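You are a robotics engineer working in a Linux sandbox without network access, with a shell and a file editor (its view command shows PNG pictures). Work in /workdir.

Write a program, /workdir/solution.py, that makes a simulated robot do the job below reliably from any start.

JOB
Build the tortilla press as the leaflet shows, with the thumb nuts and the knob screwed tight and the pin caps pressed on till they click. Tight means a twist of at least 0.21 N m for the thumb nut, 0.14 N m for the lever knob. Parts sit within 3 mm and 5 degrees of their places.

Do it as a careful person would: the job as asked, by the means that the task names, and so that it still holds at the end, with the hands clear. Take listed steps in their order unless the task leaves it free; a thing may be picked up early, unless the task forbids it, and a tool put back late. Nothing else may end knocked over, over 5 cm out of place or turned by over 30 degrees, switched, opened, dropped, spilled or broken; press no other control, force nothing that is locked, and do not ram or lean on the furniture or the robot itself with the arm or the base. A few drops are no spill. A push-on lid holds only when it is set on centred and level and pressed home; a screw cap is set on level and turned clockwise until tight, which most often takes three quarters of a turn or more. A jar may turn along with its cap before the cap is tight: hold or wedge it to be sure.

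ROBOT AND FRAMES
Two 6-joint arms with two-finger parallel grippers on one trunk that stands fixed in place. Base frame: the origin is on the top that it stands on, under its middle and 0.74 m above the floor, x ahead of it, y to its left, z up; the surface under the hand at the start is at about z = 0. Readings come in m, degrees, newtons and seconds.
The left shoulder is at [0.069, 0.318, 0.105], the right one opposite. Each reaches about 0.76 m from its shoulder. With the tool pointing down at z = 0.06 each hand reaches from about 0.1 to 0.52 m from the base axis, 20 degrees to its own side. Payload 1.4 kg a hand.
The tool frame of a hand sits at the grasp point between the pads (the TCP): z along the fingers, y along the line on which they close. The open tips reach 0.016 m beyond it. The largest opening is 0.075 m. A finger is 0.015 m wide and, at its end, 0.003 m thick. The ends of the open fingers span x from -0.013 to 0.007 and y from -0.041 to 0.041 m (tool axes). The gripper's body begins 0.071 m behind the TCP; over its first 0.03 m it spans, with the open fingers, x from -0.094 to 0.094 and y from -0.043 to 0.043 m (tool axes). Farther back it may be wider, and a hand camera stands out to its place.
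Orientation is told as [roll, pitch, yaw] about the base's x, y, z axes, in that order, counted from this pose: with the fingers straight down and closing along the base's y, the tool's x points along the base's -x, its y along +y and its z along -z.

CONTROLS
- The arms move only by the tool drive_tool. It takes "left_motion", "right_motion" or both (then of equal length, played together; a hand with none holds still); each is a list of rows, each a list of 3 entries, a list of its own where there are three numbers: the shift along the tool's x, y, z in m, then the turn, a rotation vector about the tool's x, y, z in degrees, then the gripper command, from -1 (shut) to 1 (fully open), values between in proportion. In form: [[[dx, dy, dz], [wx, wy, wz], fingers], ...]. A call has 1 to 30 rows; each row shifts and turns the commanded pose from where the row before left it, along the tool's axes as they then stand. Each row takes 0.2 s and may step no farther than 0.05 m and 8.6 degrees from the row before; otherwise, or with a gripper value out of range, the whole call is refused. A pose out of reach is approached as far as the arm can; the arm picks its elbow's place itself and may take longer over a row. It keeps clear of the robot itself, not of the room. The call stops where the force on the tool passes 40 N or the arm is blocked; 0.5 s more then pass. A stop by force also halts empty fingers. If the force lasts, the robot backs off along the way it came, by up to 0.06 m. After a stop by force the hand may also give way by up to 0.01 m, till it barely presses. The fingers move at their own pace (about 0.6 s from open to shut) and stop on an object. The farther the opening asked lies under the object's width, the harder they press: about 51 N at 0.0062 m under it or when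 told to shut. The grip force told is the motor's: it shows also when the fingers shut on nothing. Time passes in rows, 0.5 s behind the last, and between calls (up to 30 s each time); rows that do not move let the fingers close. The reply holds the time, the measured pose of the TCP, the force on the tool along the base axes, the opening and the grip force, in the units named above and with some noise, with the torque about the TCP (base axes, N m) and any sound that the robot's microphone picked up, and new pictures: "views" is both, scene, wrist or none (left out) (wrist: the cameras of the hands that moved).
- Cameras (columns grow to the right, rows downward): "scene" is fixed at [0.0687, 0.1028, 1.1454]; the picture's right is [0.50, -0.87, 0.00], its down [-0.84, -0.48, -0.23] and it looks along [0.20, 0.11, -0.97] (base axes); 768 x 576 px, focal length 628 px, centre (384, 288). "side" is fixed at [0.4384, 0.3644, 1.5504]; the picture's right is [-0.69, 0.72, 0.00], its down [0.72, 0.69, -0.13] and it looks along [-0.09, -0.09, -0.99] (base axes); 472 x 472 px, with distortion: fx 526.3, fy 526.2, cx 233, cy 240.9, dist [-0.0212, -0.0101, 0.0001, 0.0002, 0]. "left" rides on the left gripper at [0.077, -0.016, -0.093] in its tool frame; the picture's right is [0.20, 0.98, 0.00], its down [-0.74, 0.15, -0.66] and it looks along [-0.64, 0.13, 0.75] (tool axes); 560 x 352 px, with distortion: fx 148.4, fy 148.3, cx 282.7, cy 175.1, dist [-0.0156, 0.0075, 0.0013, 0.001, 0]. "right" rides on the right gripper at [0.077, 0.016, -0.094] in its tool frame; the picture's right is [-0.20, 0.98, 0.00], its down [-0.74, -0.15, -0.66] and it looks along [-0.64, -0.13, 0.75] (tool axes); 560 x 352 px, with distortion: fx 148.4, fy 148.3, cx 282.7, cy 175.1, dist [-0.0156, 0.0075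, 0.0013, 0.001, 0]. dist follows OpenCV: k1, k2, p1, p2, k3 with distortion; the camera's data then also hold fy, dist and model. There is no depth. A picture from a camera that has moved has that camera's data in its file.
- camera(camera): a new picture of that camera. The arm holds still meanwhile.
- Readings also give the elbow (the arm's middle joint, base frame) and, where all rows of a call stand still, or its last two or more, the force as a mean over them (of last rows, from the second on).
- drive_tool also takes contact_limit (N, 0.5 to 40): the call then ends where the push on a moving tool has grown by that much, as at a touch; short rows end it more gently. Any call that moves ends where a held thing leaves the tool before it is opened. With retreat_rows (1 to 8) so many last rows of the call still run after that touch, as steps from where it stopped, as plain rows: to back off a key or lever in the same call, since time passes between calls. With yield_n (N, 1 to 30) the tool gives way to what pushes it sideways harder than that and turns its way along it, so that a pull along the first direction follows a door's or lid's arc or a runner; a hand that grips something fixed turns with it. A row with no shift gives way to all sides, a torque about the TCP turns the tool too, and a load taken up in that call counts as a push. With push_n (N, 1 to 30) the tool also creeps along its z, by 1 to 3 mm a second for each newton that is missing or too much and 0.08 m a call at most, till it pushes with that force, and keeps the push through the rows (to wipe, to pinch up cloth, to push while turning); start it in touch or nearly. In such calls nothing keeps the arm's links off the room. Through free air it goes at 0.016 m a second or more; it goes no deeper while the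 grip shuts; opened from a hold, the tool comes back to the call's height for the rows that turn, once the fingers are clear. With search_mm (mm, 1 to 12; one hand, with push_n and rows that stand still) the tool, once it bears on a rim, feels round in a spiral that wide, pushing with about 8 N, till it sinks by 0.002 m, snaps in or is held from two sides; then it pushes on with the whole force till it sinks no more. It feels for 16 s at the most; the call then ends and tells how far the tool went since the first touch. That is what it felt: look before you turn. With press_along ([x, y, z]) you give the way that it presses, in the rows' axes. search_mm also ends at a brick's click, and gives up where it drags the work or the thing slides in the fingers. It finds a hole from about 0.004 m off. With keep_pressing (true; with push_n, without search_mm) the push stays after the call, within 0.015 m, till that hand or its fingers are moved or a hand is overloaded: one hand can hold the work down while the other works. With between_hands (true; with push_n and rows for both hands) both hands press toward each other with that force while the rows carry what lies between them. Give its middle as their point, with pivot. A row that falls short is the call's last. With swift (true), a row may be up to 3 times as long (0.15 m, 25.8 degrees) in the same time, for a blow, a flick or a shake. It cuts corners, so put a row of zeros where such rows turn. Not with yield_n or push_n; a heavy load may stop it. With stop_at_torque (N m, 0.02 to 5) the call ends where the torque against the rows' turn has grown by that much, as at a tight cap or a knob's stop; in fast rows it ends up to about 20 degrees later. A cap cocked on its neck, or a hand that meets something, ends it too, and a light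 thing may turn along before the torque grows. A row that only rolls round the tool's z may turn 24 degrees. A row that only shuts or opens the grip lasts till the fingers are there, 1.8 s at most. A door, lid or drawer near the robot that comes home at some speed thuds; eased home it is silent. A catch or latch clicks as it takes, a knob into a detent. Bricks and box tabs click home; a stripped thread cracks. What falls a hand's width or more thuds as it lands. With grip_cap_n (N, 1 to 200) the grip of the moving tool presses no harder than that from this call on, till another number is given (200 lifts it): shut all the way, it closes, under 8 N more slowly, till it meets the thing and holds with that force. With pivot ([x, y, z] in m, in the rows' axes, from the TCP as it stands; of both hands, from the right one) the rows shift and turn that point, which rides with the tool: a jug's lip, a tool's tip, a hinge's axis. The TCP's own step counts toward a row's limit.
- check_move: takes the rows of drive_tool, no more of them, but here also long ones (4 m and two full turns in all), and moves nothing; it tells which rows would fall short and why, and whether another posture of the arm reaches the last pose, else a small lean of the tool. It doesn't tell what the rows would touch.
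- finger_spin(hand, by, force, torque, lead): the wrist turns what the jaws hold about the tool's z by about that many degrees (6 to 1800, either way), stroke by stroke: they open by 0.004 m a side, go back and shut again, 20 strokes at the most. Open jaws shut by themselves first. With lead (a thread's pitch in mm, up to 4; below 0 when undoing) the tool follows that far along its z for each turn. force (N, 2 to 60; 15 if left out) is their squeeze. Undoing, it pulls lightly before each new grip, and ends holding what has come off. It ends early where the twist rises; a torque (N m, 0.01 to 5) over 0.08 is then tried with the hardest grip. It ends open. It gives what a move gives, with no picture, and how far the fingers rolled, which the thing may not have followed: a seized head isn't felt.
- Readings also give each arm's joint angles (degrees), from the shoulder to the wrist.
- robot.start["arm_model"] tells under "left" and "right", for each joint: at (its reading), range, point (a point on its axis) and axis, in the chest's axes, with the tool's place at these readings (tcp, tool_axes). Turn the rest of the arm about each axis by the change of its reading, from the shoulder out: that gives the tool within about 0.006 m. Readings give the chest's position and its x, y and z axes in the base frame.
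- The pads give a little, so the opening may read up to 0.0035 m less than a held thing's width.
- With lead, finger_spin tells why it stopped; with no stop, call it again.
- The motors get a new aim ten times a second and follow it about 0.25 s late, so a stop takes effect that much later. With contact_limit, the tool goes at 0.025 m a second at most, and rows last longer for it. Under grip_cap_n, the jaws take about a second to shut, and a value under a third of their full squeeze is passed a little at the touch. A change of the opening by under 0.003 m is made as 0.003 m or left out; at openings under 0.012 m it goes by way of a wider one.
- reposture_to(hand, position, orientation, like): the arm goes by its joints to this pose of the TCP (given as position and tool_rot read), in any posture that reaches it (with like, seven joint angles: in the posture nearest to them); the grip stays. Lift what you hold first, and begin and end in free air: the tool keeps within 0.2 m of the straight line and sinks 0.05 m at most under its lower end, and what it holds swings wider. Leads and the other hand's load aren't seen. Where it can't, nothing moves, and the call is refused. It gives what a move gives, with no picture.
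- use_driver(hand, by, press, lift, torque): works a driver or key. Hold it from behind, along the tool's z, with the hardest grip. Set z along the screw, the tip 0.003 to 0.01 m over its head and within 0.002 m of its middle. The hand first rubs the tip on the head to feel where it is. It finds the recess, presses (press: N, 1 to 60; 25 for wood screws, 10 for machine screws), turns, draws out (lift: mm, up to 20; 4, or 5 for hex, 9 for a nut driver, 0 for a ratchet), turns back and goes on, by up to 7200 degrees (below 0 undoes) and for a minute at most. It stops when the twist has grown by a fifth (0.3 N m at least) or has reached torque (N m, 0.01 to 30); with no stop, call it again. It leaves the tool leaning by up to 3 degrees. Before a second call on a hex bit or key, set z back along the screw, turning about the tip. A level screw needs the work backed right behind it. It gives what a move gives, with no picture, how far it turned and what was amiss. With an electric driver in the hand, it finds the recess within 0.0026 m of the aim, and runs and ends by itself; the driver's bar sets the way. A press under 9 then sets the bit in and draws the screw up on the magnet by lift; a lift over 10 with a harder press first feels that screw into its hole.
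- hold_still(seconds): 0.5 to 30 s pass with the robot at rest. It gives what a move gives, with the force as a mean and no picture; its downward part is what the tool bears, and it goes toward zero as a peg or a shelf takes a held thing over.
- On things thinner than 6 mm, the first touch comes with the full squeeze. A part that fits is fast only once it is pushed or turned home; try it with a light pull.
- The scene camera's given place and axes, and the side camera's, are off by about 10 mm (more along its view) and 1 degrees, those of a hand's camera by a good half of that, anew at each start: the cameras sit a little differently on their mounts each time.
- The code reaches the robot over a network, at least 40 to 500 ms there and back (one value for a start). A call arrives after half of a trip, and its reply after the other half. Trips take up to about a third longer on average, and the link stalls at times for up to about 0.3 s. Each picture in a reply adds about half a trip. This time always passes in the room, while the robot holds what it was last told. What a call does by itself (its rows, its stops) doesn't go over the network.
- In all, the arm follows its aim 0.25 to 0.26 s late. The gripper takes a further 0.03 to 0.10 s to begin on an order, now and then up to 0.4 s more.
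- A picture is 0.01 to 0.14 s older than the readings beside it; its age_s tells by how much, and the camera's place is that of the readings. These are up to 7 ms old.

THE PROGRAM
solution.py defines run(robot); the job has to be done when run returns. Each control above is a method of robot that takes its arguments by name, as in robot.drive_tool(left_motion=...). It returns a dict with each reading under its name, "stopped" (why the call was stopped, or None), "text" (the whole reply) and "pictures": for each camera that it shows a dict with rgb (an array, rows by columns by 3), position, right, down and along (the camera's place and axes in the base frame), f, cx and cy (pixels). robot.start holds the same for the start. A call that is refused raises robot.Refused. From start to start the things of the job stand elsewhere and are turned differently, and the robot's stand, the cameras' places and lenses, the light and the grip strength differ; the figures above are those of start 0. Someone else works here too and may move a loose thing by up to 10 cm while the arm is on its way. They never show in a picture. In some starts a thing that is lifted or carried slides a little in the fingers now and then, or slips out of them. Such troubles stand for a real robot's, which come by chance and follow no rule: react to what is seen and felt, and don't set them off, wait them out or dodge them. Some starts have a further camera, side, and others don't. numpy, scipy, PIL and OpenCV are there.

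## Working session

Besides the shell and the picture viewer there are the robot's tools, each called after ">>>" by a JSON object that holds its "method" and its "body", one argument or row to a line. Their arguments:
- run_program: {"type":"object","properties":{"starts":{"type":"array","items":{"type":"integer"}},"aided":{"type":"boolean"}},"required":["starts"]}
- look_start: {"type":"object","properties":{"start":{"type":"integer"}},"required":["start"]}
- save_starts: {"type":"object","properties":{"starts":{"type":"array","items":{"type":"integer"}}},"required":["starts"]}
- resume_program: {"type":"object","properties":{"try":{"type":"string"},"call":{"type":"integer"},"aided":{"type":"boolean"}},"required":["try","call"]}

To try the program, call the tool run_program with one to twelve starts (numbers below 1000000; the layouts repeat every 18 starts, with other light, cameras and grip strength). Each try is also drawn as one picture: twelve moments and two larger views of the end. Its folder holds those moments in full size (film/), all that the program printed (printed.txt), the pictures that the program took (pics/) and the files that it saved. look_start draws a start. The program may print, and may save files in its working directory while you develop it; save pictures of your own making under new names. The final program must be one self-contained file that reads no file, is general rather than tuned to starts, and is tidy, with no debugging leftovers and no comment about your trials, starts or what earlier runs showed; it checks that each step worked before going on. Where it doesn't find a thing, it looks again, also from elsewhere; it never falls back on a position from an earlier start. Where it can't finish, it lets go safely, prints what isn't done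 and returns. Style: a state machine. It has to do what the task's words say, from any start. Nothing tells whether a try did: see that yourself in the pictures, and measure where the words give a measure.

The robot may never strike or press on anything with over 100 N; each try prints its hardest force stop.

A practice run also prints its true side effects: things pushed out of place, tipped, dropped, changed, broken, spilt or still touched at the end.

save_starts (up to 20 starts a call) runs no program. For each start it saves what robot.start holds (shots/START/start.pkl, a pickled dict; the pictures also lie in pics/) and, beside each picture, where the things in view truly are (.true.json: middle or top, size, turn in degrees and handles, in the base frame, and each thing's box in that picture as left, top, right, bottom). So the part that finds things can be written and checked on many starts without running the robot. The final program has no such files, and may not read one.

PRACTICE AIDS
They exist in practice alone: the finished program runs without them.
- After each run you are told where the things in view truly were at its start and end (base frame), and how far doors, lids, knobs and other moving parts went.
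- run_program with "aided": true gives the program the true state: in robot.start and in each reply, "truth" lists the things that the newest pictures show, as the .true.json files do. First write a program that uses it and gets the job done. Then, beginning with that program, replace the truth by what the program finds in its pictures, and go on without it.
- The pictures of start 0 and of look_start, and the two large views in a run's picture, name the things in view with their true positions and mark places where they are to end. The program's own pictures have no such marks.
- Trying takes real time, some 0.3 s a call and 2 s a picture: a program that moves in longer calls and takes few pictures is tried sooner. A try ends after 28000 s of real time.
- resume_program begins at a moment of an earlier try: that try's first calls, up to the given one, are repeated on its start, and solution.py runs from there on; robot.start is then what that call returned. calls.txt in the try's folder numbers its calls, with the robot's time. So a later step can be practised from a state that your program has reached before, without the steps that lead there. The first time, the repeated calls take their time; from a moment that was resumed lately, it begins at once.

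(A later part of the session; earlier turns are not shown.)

```bash
cd /workdir; cat src/s4_belief.py src/s5_arm.py src/s6_space.py src/s7_grips.py
```

```text
# ---------------------------------------------------------------------------------------------
# What is believed: a tree of frames under one Kalman filter
# ---------------------------------------------------------------------------------------------

def evidence(fit, prior):
    """The log likelihood of a fit under a prior, up to a constant."""
    offset = np.linalg.solve(np.linalg.inv(prior) + fit.information, fit.pull)
    return (fit.pull @ offset - np.linalg.slogdet(np.eye(6) + fit.information @ prior)[1]) / 2


class Belief:
    def __init__(self):
        self.frames = []
        self.covariance = np.zeros((0, 0))

    def add(self, frame, covariance):
        """Makes room for a frame's errors and tells where they stand in the state."""
        old = len(self.covariance)
        self.covariance = np.pad(self.covariance, (0, len(covariance)))
        self.covariance[old:, old:] = covariance
        self.frames.append(frame)
        return slice(old, old + len(covariance))

    def relation(self, viewer, frame):
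        """The pose of frame in viewer, its Jacobian by the state, and its covariance."""
        T = inv(viewer.pose) @ frame.pose
        A = frame.jacobian() - adjoint(inv(T)) @ viewer.jacobian()
        return T, A, A @ self.covariance @ A.T + spread(0.1, 0.04)

    def absorb(self, viewer, frame, fit):
        """Takes in a fit of frame as seen from viewer."""
        T, A, before = self.relation(viewer, frame)
        gain = np.linalg.solve(before, A @ self.covariance).T
        after = np.linalg.inv(np.linalg.inv(before) + fit.information)
        offset = after @ fit.pull
        goal = T @ twist(A @ gain @ offset)
        for _ in range(2):
            errors = gain @ offset
            for each in self.frames:
                each.correct(errors[each.span])
            offset = untwist(inv(frame.pose) @ viewer.pose @ goal)
        self.covariance -= gain @ (before - after) @ gain.T
        self.covariance = (self.covariance + self.covariance.T) / 2


class Frame:
    """A frame whose pose in its parent, or in the room, is estimated."""

    def __init__(self, belief, parent, local, covariance):
        self.belief, self.parent, self.local = belief, parent, local
        self.span = belief.add(self, covariance)

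    @property
    def pose(self):
        return self.local if self.parent is None else self.parent.pose @ self.local

    def own_jacobian(self):
        return np.eye(6)

    def jacobian(self):
        if self.parent is None:
            J = np.zeros((6, len(self.belief.covariance)))
        else:
            J = adjoint(inv(self.local)) @ self.parent.jacobian()
        J[:, self.span] += self.own_jacobian()
        return J

    def correct(self, error):
        self.local = self.local @ twist(error)

    def blur(self, covariance, keep=1.0):
        """Keeps a share of the frame's present error and adds a fresh one."""
        P = self.belief.covariance
        P[self.span] *= keep
        P[:, self.span] *= keep
        P[self.span, self.span] += covariance

    def put(self, parent, local, covariance):
        """Sets the frame anew, forgetting where it was."""
        self.parent, self.local = parent, local
        self.blur(covariance, keep=0)

    def hand_to(self, parent):
        """Changes the parent and keeps the pose."""
        J, T = self.jacobian(), self.pose
        self.parent, self.local = parent, T if parent is None else inv(parent.pose) @ T
        if parent is not None:
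            J -= adjoint(inv(self.local)) @ parent.jacobian()
        P = self.belief.covariance
        P[self.span] = J @ P
        P[:, self.span] = P @ J.T


class Thing(Frame):
    def __init__(self, belief, kind, local, covariance):
        super().__init__(belief, None, local, covariance)
        self.kind = kind

    @property
    def shape(self):
        return SHAPES[self.kind]

    @property
    def centre(self):
        return apply(self.pose, self.shape.middle)

    def looseness(self, mm, degrees, axes=None):
        """The covariance of shifts and turns along axes (the room's if None) about its middle."""
        axes = pose(None, self.centre) if axes is None else axes
        A = adjoint(inv(self.pose) @ axes)
        covariance = A @ spread(mm, degrees) @ A.T
        if self.kind in ("nut", "knob"):
            covariance[5] = covariance[:, 5] = 0
        return covariance


# ---------------------------------------------------------------------------------------------
# The arms. Joint angles are the six that move, counted alike for both arms.
# ---------------------------------------------------------------------------------------------

SIDES = {"left": 1, "right": -1}
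DOWN = np.diag([-1.0, 1.0, -1.0, 1.0])
JOINT_AXES = (2, 1, 1, 1, 2, 0)
LINKS = (shift(), shift(0.02), shift(z=0.264), shift(0.245, 0, 0.06), shift(0.074), shift())
FLANGE = shift(0.1663, 0, -0.044) @ turn(1, 90)
UPPER_ARM, FOREARM, FOREARM_ANGLE = 0.264, np.hypot(0.245, 0.06), np.arctan2(0.06, 0.245)
GRAVITY = -9.81 * Z
LINK_WEIGHTS = [(1, (0, 0, 0.132), 1.2 * GRAVITY), (2, (0.12, 0, 0.05), 0.9 * GRAVITY),
                (3, (0.06, 0, 0.04), 0.45 * GRAVITY), (4, (0.02, 0, 0), 0.35 * GRAVITY),
                (6, (-0.035, 0, -0.1), 0.7 * GRAVITY)]
NM_PER_DEGREE = np.array([1.4, 1.4, 1.4, 0.175, 0.175, 0.175])
SAG_PER_NM = np.array([0, 0.05, 0.05, 0.45, 0.9, 0.2])
SWIVEL_PLAY = 0.11
CAMERA_AXES = np.array([[0.2024, 0.9793, 0], [-0.7387, 0.1523, -0.6566], [-0.643, 0.1324, 0.7544]])
FULL_OPENING = 0.075
PINCH = np.array([0, 0, 0.01])

# Balls that cover the arm, as (x, y, z, radius) in a link's frame, and those of one finger (mm).
LINK_BALLS = {
    1: [(0, 0, z, 0.05) for z in (0.06, 0.12, 0.18, 0.23)],
    2: [(0, 0, 0, 0.06), (0, 0, 0.055, 0.055)] + [(x, 0, 0.06, 0.045) for x in (0.06, 0.11, 0.16, 0.21)],
    3: [(0, 0, 0, 0.048), (0.03, 0, 0.06, 0.038), (0.074, 0, 0.04, 0.04), (0.074, 0, 0.075, 0.043)],
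}
FINGER_BALLS = np.array([
    (x, r, z, r) for z, r, back, count in ((14.4, 1.5, -6.5, 3), (8, 2.1, -11.5, 4), (2, 2.6, -17, 4),
                                           (-5, 3.2, -23.5, 4), (-13, 4, -31, 4), (-23, 6, -41, 4),
                                           (-34, 8.5, -52, 3), (-47, 12, -66, 3), (-62, 12.7, -80, 3))
    for x in np.linspace(back + r, 6.2 - r, count)]) * MM
PALM_BALLS = np.array(
    [(x, y, -86, 16) for x in (-72, -51, -30, -9) for y in (-31, -10, 10, 31)]
    + [(x, y, z, 4) for x in (-85, 4) for y in (-44, 44) for z in (-75, -97)]
    + [(-44, 0, z, 34) for z in (-110, -135, -160, -185)]) * MM


def chain(q):
    """The frames of the six links and of the tool in the arm's foot; q may be a stack."""
    q = np.asarray(q, float)
    frames, T = [], np.eye(4)
    for i, (link, axis) in enumerate(zip(LINKS, JOINT_AXES)):
        T = T @ link @ turn(axis, q[..., i])
        frames.append(T)
    return frames + [T @ FLANGE]


def shoulder_and_elbow(out, up):
    """The two angles (radians) that bring the forearm's end there; NaN where it is too far."""
    far = np.hypot(out, up)
    with np.errstate(invalid="ignore"):
        shoulder = np.arccos((UPPER_ARM ** 2 + far ** 2 - FOREARM ** 2) / (2 * UPPER_ARM * far))
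        elbow = np.arccos((UPPER_ARM ** 2 + FOREARM ** 2 - far ** 2) / (2 * UPPER_ARM * FOREARM))
    return np.arctan2(out, up) - shoulder, np.pi / 2 - elbow + FOREARM_ANGLE


def unchain(T):
    """The joint angles for tool poses given in the arm's foot."""
    wrist = T @ inv(FLANGE)
    x, y, z = np.moveaxis(wrist[..., :3, 3], -1, 0)
    swivel = np.arctan2(y, x)
    M = turn(2, -swivel / DEG) @ wrist
    pitch = np.arctan2(-M[..., 2, 0], M[..., 0, 0])
    pitch = np.where(pitch < -np.pi / 2, pitch + 2 * np.pi, pitch)
    shoulder, elbow = shoulder_and_elbow(np.hypot(x, y) - 0.02 - 0.074 * np.cos(pitch),
                                         z + 0.074 * np.sin(pitch))
    return np.stack([swivel, shoulder, elbow, pitch - shoulder - elbow,
                     np.arcsin(np.clip(M[..., 1, 0], -1, 1)),
                     np.arctan2(-M[..., 1, 2], M[..., 1, 1])], -1) / DEG


def body_jacobian(q):
    """The tool's twist, in its own axes, for a degree of each joint."""
    *links, tool = chain(q)
    columns = [adjoint(inv(tool) @ link)[:, 3 + axis] for link, axis in zip(links, JOINT_AXES)]
    return np.array(columns).T * DEG


def joint_torques(q, forces):
    """The joints' torques under forces, each a link's number, a point in it and a vector."""
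    frames = chain(q)
    torques = np.zeros(np.shape(q))
    for link, centre, force in forces:
        point = apply(frames[link], centre)
        for joint in range(min(link + 1, 6)):
            (x, y, z), axis = (point - frames[joint][..., :3, 3]).T, frames[joint][..., :3, JOINT_AXES[joint]].T
            torques[..., joint] += (axis[0] * (y * force[2] - z * force[1]) + axis[1] * (z * force[0] - x * force[2])
                                    + axis[2] * (x * force[1] - y * force[0])).T
    return torques


class Joints(Frame):
    """The tool in the arm's foot: the read angles plus their offsets, sag and gear play."""

    def __init__(self, belief, foot, q):
        self.offsets, self.sag = np.zeros(6), SAG_PER_NM.copy()
        self.q, self.play, self.load = q, 0.0, []
        deviations = np.r_[0.5, 1, 1.5, 2.5, 2, 3.5, SAG_PER_NM * 0.3 + 0.005]
        super().__init__(belief, foot, None, np.diag(deviations ** 2))
        self.move_to(q)

    def bend(self, q):
        return self.offsets + self.sag * joint_torques(q, LINK_WEIGHTS + self.load) + np.eye(6)[0] * self.play

    def own_jacobian(self):
        J = body_jacobian(self.q + self.bend(self.q))
        return np.c_[J, J * joint_torques(self.q, LINK_WEIGHTS + self.load)]

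    def correct(self, error):
        self.offsets, self.sag = self.offsets + error[:6], self.sag + error[6:]
        self.move_to(self.q)

    def move_to(self, q):
        self.play = np.clip(self.play - (q[0] - self.q[0]), -SWIVEL_PLAY, SWIVEL_PLAY)
        self.q = q
        self.local = chain(q + self.bend(q))[-1]


class Arm:
    def __init__(self, belief, name, reply):
        self.name, self.side = name, SIDES[name]
        self.mount = shift(0.06, 0.3 * self.side, 0.105)
        self.low = np.array([-160.5 - 12.5 * self.side, -88, -68, -88, -88, -118])
        self.high = np.array([160.5 - 12.5 * self.side, 118, 85, 88, 88, 118])
        self.aim = self.read_angles(reply)
        self.foot = Frame(belief, None, self.mount, spread((7, 7, 3), (0.7, 0.7, 0.5)))
        self.joints = Joints(belief, self.foot, self.aim)
        self.tool = Frame(belief, self.joints, shift(), spread((0.2, 0.2, 0.4), 0.08))
        self.hand = Frame(belief, self.tool, shift(), spread(0.4, 0.12))
        axes = CAMERA_AXES * np.array([[self.side, 1, 1], [1, self.side, 1], [1, self.side, 1]])
        seat = pose(Rotation.from_matrix(axes.T).as_matrix(), (0.0777, -0.016 * self.side, -0.0943))
        self.camera = Frame(belief, self.hand, seat, spread((3.5, 4.5, 9), 0.4))
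        self.opening = self.width = reply[name + "_width"]
        self.held = None
        self.aim_known = False
        self.bias = np.zeros(6)
        self.finger_fits = 0

    @property
    def q(self):
        return self.joints.q

    def read_angles(self, reply):
        roll, pitch, yaw = reply[self.name + "_tool_rot"]
        T = shift(*reply[self.name + "_position"]) @ turn(2, yaw) @ turn(1, pitch) @ turn(0, roll) @ DOWN
        q = unchain(inv(self.mount) @ T)
        if not np.isfinite(q).all():
            a, s = reply[self.name + "_joint angles"], -self.side
            q = np.array([s * a[0], a[1], a[3] - 90, a[4], -s * (a[5] - 90), s * a[6]])
        return q

    def take_reading(self, reply):
        q = self.read_angles(reply)
        moved = np.abs(q - self.q)
        self.width = reply[self.name + "_width"]
        self.joints.move_to(q)
        if moved.max() > 0.12:
            keep = np.exp(-moved.max() / 15 - 0.03)
            swivel = body_jacobian(q)[:, 0] * min(moved[0], 0.06)
            self.hand.local = twist(untwist(self.hand.local) * keep)
            self.hand.blur(spread(0.4, 0.12) * (1 - keep ** 2) + np.outer(swivel, swivel) * keep, keep)

    def as_read(self, q):
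        """The tool pose that the robot reads, and is told, for joint angles."""
        return self.mount @ chain(q)[-1]

    def command(self, q, push=None):
        """The aim that brings the soft joints to q under their load, pushing with a force if told."""
        aim = q + self.bias - joint_torques(q, self.joints.load) / NM_PER_DEGREE
        if push is not None:
            aim += joint_torques(q, [(6, PINCH, push)]) * (1 / NM_PER_DEGREE + self.joints.sag)
        return aim

    def frames(self, q):
        """Where the links and the hand truly are at read joint angles."""
        frames = [self.foot.pose @ T for T in chain(q + self.joints.bend(q))]
        return frames[:-1] + [frames[-1] @ self.tool.local @ self.hand.local]

    def solve(self, T):
        """The read joint angles that put the hand truly at T; NaN where it is out of reach."""
        true = unchain(inv(self.foot.pose) @ T @ inv(self.tool.local @ self.hand.local))
        return true - self.joints.bend(true - self.joints.offsets)

    def slack(self, q):
        """How many degrees the joints stay inside their limits."""
        return np.nan_to_num(np.minimum(q - self.low, self.high - q).min(-1), nan=-99)

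    def hand_balls(self, opening):
        lens = self.camera.local[:3, 3] - self.camera.local[:3, 2] * 0.011
        stalk = [np.r_[lens + share * ((-0.044, 0, -0.12) - lens), 0.009] for share in (0.22, 0.4, 0.58)]
        finger = FINGER_BALLS + (0, opening / 2, 0, 0)
        return np.vstack([finger, finger * (1, -1, 1, 1), PALM_BALLS, np.r_[lens, 0.024], stalk])

    def balls(self, q, opening):
        """Centres and radii of the balls that cover the arm; the links' come first."""
        frames = self.frames(q)
        groups = [(frames[i], np.array(balls)) for i, balls in LINK_BALLS.items()]
        groups.append((frames[-1], self.hand_balls(opening)))
        return (np.concatenate([apply(T, balls[:, :3]) for T, balls in groups], -2),
                np.concatenate([balls[:, 3] for _, balls in groups]))


# ---------------------------------------------------------------------------------------------
# Keeping clear of things
# ---------------------------------------------------------------------------------------------

SIGHT = 0.04
ROOMY = 0.015
JOINT_PACE = np.array([1.6, 1.6, 1.3, 1, 1, 1])
LINK_BALL_COUNT = sum(map(len, LINK_BALLS.values()))


def shape_distance(shape, points):
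    """How far points, given in a shape's frame, lie outside its boxes."""
    nearest = np.full(len(points), np.inf)
    for middle, half, rounding in shape.boxes:
        x, y, z = (np.abs(points - middle) - half + (rounding, rounding, 0)).T
        flat = np.hypot(np.maximum(x, 0), np.maximum(y, 0)) + np.minimum(np.maximum(x, y), 0) - rounding
        outside = np.hypot(np.maximum(flat, 0), np.maximum(z, 0))
        nearest = np.minimum(nearest, outside + np.minimum(np.maximum(flat, z), 0))
    return nearest


def shape_clearance(shape, T, centres, radii):
    """The gap between a shape at T and each of a stack of ball sets, up to SIGHT."""
    gaps = np.full(len(centres), SIGHT)
    local = apply(inv(T), centres)
    beyond = np.abs(local - shape.middle) - (shape.high - shape.low) / 2
    sets, balls = np.nonzero(np.maximum(np.maximum(beyond[..., 0], beyond[..., 1]), beyond[..., 2])
                             < radii + SIGHT)
    np.minimum.at(gaps, sets, shape_distance(shape, local[sets, balls]) - radii[balls])
    return gaps


class Space:
    """What one arm has to keep clear of.

    solids: (shape, pose) pairs. load: the (shape, pose in the hand) of what is carried.
    other: the other arm's balls.
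    """

    def __init__(self, arm, opening, solids, other=None, load=None):
        self.arm, self.opening, self.other, self.load = arm, opening, other, load
        self.solids = solids + [(STAND, np.eye(4))]
        self.skeleton = np.vstack([apply(T, shape.skeleton) for shape, T in self.solids])

    def clearance(self, qs):
        parts = np.array_split(qs, 1 + len(qs) // 250)
        return np.concatenate([self.some_clearance(part) for part in parts if len(part)] + [[]])

    def some_clearance(self, qs):
        centres, radii = self.arm.balls(qs, self.opening)
        gaps = np.full(len(qs), SIGHT)
        if self.load:
            shape, seat = self.load
            held = self.arm.frames(qs)[-1] @ seat
            centres = np.concatenate([centres, apply(held, shape.skeleton)], 1)
            radii = np.r_[radii, np.zeros(len(shape.skeleton))]
            offsets = self.skeleton - apply(held, shape.middle)[:, None]
            sets, points = np.nonzero((offsets ** 2).sum(-1) < (shape.radius + SIGHT) ** 2)
            local = np.einsum("ni,nij->nj", offsets[sets, points], held[sets, :3, :3]) + shape.middle
            np.minimum.at(gaps, sets, shape_distance(shape, local))
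        gaps = np.minimum(gaps, (centres[..., 2] - radii).min(1))
        low, high = centres.min((0, 1)) - 0.1, centres.max((0, 1)) + 0.1
        for shape, T in self.solids:
            middle = apply(T, shape.middle)
            if norm(middle - np.clip(middle, low, high)) < shape.radius:
                first = 2 if shape is STAND else 0
                gaps = np.minimum(gaps, shape_clearance(shape, T, centres[:, first:], radii[first:]))
        far_balls = slice(LINK_BALL_COUNT, None)
        for i in range(4):
            own = norm(centres[:, far_balls] - centres[:, i:i + 1]) - radii[far_balls] - radii[i]
            gaps = np.minimum(gaps, own.min(1))
        if self.other:
            gaps = np.minimum(gaps, ball_clearance(centres, radii, *self.other))
        return gaps

    def rate(self, poses, ways, distances):
        """A cost for standing at each of poses and leaving it along its way; inf if impossible."""
        stops = np.repeat(poses[:, None], len(distances), 1)
        stops[..., :3, 3] += np.asarray(ways).reshape(-1, 1, 3) * np.array(distances)[:, None]
        qs = self.arm.solve(stops)
        slack = self.arm.slack(qs).min(1)
        slack[np.nan_to_num(np.abs(np.diff(qs, axis=1)).max((1, 2))) > 30] = -99
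        costs = np.full(len(poses), np.inf)
        good = np.flatnonzero(slack > 1.5)
        gaps = self.clearance(qs[good].reshape(-1, 6)).reshape(len(good), len(distances))
        cramped = 3 * (1 - np.minimum(gaps[:, 1:].min(1) / 0.008, 1)) ** 2
        strained = 2 * (1 - np.minimum(slack[good] / 10, 1)) ** 2
        costs[good] = np.where(gaps.min(1) > 0.3 * MM, cramped + strained, np.inf)
        return costs

    def raised(self, q, height):
        """Joint angles near q with the hand about that much higher."""
        for _ in range(3):
            tool = chain(q)[-1]
            J = body_jacobian(q) * np.r_[1, 1, 1, 0.05, 0.05, 0.05][:, None]
            J[:, (q > self.arm.high - 3) | (q < self.arm.low + 3)] = 0
            step = np.linalg.solve(J.T @ J + 2e-7 * np.eye(6), J.T @ np.r_[tool[2, :3] * height / 3, 0, 0, 0])
            q = np.clip(q + step, self.arm.low + 2, self.arm.high - 2)
        return q

    def route(self, start, goal):
        """A list of joint angles from start to goal through free air, or None."""
        ends = np.array([start, goal])
        end_gaps = self.clearance(ends) - 0.5 * MM
        end_points = self.arm.frames(ends)[-1][:, :3, 3]

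        def passable(qs, margin):
            points = self.arm.frames(qs)[-1][:, :3, 3]
            needed = (end_gaps + 0.12 * norm(points[:, None] - end_points)).min(1)
            return self.clearance(qs) >= np.minimum(needed, margin)

        line = start + np.outer((0, 0.15, 0.35, 0.5, 0.65, 0.85, 1), goal - start)
        nodes = [self.raised(q, height) for q in line for height in (0.025, 0.055, 0.09, 0.14, 0.2)]
        random = np.random.default_rng(0)
        for margin, extra in ((ROOMY, 0), (ROOMY / 2, 60), (ROOMY / 3, 200)):
            scattered = np.array(nodes)[random.integers(len(nodes), size=extra)]
            scattered = scattered + random.normal(0, 1, (extra, 6)) * (12, 12, 12, 18, 18, 25)
            vias = np.vstack([nodes, scattered[self.arm.slack(scattered) > 2]])
            path = self.search(np.vstack([ends, vias[passable(vias, margin)]]),
                               lambda qs: passable(qs, margin).all())
            if path is not None:
                return path
        return None

    def search(self, nodes, passable):
        """The shortest passable way from the first node to the second; edges are tried lazily."""
        heights = self.arm.frames(nodes)[-1][:, 2, 3]
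        lengths = norm((nodes[:, None] - nodes) * JOINT_PACE)
        costs = lengths ** 1.1 * (1 + (8 if self.load else 1) * np.maximum.outer(heights, heights)) + 15
        tried = np.zeros(costs.shape, bool)
        for _ in range(150):
            before = dijkstra(costs, indices=0, return_predecessors=True)[1]
            if before[1] < 0:
                return None
            order = [1]
            while order[0] != 0:
                order.insert(0, before[order[0]])
            for a, b in zip(order, order[1:]):
                if not tried[a, b]:
                    tried[a, b] = tried[b, a] = True
                    if not passable(np.linspace(nodes[a], nodes[b], int(lengths[a, b] / 2) + 3)):
                        costs[a, b] = costs[b, a] = 0
                        break
            else:
                return nodes[order]
        return None


def ball_clearance(centres, radii, others, other_radii):
    """The gap between each of a stack of ball sets and one further set, up to SIGHT."""
    gaps = np.full(len(centres), SIGHT)
    low = (others - other_radii[:, None]).min(0) - SIGHT
    high = (others + other_radii[:, None]).max(0) + SIGHT
    sets, balls = np.nonzero(norm(centres - np.clip(centres, low, high)) < radii)
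    if len(sets):
        between_balls = cdist(centres[sets, balls], others) - other_radii
        np.minimum.at(gaps, sets, between_balls.min(1) - radii[balls])
    return gaps


# ---------------------------------------------------------------------------------------------
# How each kind of part is gripped, lies and goes into its place
# ---------------------------------------------------------------------------------------------

Grip = namedtuple("Grip", "pose cost")
Handling = namedtuple("Handling", "width grips turns seat_turns way travel keys")


def pinch(point, leans, depth, yaw=0, cost=0.0, best_lean=0):
    """Grips that close along y turned by yaw, with point (mm) that far beyond the TCP."""
    return [Grip(shift(*np.array(point) * MM) @ turn(2, yaw) @ turn(1, lean) @ DOWN @ shift(z=-depth * MM),
                 cost + ((lean - best_lean) / 45) ** 2) for lean in leans]


def both_ways(point, leans, depth, yaw=0, **options):
    return pinch(point, leans, depth, yaw, **options) + pinch(point, leans, depth, yaw + 180, **options)


STROKE_STEP = 12
LEANS = range(-60, 46, 15)
FINE_LEANS = range(-36, 37, 9)
ONCE, TWICE, ALL_ROUND = turn(2, [0]), turn(2, [0, 180]), turn(2, np.arange(0, 360, 15))
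EIGHT_FLATS, ANY_ROLL = turn(1, np.arange(0, 360, 45)), turn(1, np.arange(0, 360, 15))
HANDLING = {
    "fork": Handling(0.0374, pinch((0, 0, 75), LEANS, 2) + pinch((0, 0, 56), (-90, -75, -60), 2),
                     TWICE, TWICE, Z, 0.022, [(0, FORK_STUD_Y, 0), (0, -FORK_STUD_Y, 0)]),
    "hinge": Handling(0.0374, pinch((0, 0, 33), LEANS, 2),
                      TWICE, TWICE, Z, 0.022, [(0, HINGE_STUD_Y, 0), (0, -HINGE_STUD_Y, 0)]),
    "plate": Handling(0.028, both_ways((7.5, 0, 34), LEANS, 3),
                      ONCE, ONCE, Z, 0.038, [(PLATE_HOLE_X, 0, 20), (0, 0, 0)]),
    "lever": Handling(0.028, [grip for x in (0, -30, 30, -60, 60, -85)
                              for grip in both_ways((x, 0, 12), LEANS, 8, cost=(x / 50) ** 2)],
                      ONCE, ONCE, Z, 0.03, [(LEVER_HOLE_X, 0, 0), (0, 0, 0)]),
    "pad": Handling(0.028, pinch((0, 0, 11), FINE_LEANS, 10),
                    TWICE, TWICE, Z, 0.018, [(25, 0, 0), (-25, 0, 0)]),
    "nut": Handling(0.027, pinch((0, 0, 11), FINE_LEANS, 10.5), ALL_ROUND, ALL_ROUND, Z, 0.018, [(0, 0, 0)]),
    "knob": Handling(0.035, pinch((0, 0, 23), LEANS, 6), ALL_ROUND, ALL_ROUND, Z, 0.016, [(0, 0, 0)]),
    "pin": Handling(0.0214, both_ways((0, 10.5, 0), FINE_LEANS, 10.5, yaw=90),
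                    EIGHT_FLATS, ANY_ROLL, Y, 0.058, [(0, -SHANK, 0)]),
    "cap": Handling(0.0219, both_ways((0, -11, 0), FINE_LEANS, 10.5, yaw=90),
                    EIGHT_FLATS, ANY_ROLL, -Y, 0.02, [(0, 0, 0)]),
}

MASSES = {"plate": 0.53, "fork": 0.32, "hinge": 0.27, "lever": 0.12, "nut": 0.055, "pin": 0.05,
          "pad": 0.04, "knob": 0.03, "cap": 0.01}
CENTRES_OF_MASS = {"plate": (0.0075, 0, 0.015), "fork": (0, 0, 0.026), "hinge": (0, 0, 0.01)}


def at(x=0, y=0, z=0):
    return shift(x * MM, y * MM, z * MM)


# The leaflet's steps: each part with its place on a part that is already there.
Step = namedtuple("Step", "name kind anchor seat")
LEAFLET = [
    Step("lever bracket", "fork", "base", at(FORK_X, 0, BOARD_TOP)),
    Step("hinge bracket", "hinge", "base", at(HINGE_X, 0, BOARD_TOP)),
    *(Step(f"thumb nut {n}", "nut", "base", at(x, y, BOARD_TOP + FOOT)) for n, (x, y) in enumerate(STUDS, 1)),
    Step("plate", "plate", "base", at(0, 0, BOARD_TOP)),
    Step("hinge pin", "pin", "hinge bracket", at(0, EAR_OUTSIDE, HINGE_HOLE_Z)),
    Step("hinge cap", "cap", "hinge bracket", at(0, -EAR_OUTSIDE, HINGE_HOLE_Z)),
    Step("wear pad", "pad", "plate", at(PEGS_X, 0, RIB_TOP)),
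    Step("lever", "lever", "base", at(FORK_X - LEVER_HOLE_X, 0, BOARD_TOP + RIB_TOP + PAD_TOP)),
    Step("lever pin", "pin", "lever bracket", at(0, EAR_OUTSIDE, FORK_HOLE_Z)),
    Step("lever cap", "cap", "lever bracket", at(0, -EAR_OUTSIDE, FORK_HOLE_Z)),
    Step("knob", "knob", "lever", at(LEVER_STUD_X, 0, LEVER_TOP)),
]


def rate_grips(space, kind, T, turns, way, travel):
    """For each grip on a part at T, the cheapest hand pose and its cost."""
    grips = np.array([grip.pose for grip in HANDLING[kind].grips])
    poses = (T @ turns)[None] @ grips[:, None]
    costs = space.rate(poses.reshape(-1, 4, 4), way, (0, 0.004, travel / 2, travel)).reshape(poses.shape[:2])
    costs += 0.3 * (np.nan_to_num(space.arm.solve(poses)[..., 5]) / 90) ** 2
    rows = np.arange(len(grips))
    return poses[rows, costs.argmin(1)], costs.min(1)


def rate_strokes(space, kind, T, travel):
    """For each grip on a screwed part, the pose from which the hand can turn it farthest."""
    grips = np.array([grip.pose for grip in HANDLING[kind].grips])
    poses = (T @ turn(2, -np.arange(0, 360, STROKE_STEP)))[None] @ grips[:, None]
    costs = space.rate(poses.reshape(-1, 4, 4), Z, (0, 0.004, travel)).reshape(poses.shape[:2])
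    runs = np.stack([np.roll(costs < 2.2, -k, 1) for k in range(costs.shape[1])], -1).cumprod(-1).sum(-1)
    rows, best = np.arange(len(grips)), runs.argmax(1)
    sweeps = (runs.max(1) - 1) * STROKE_STEP
    return poses[rows, best], np.where(sweeps > 0, 200 / np.maximum(sweeps, 1), np.inf), sweeps
```

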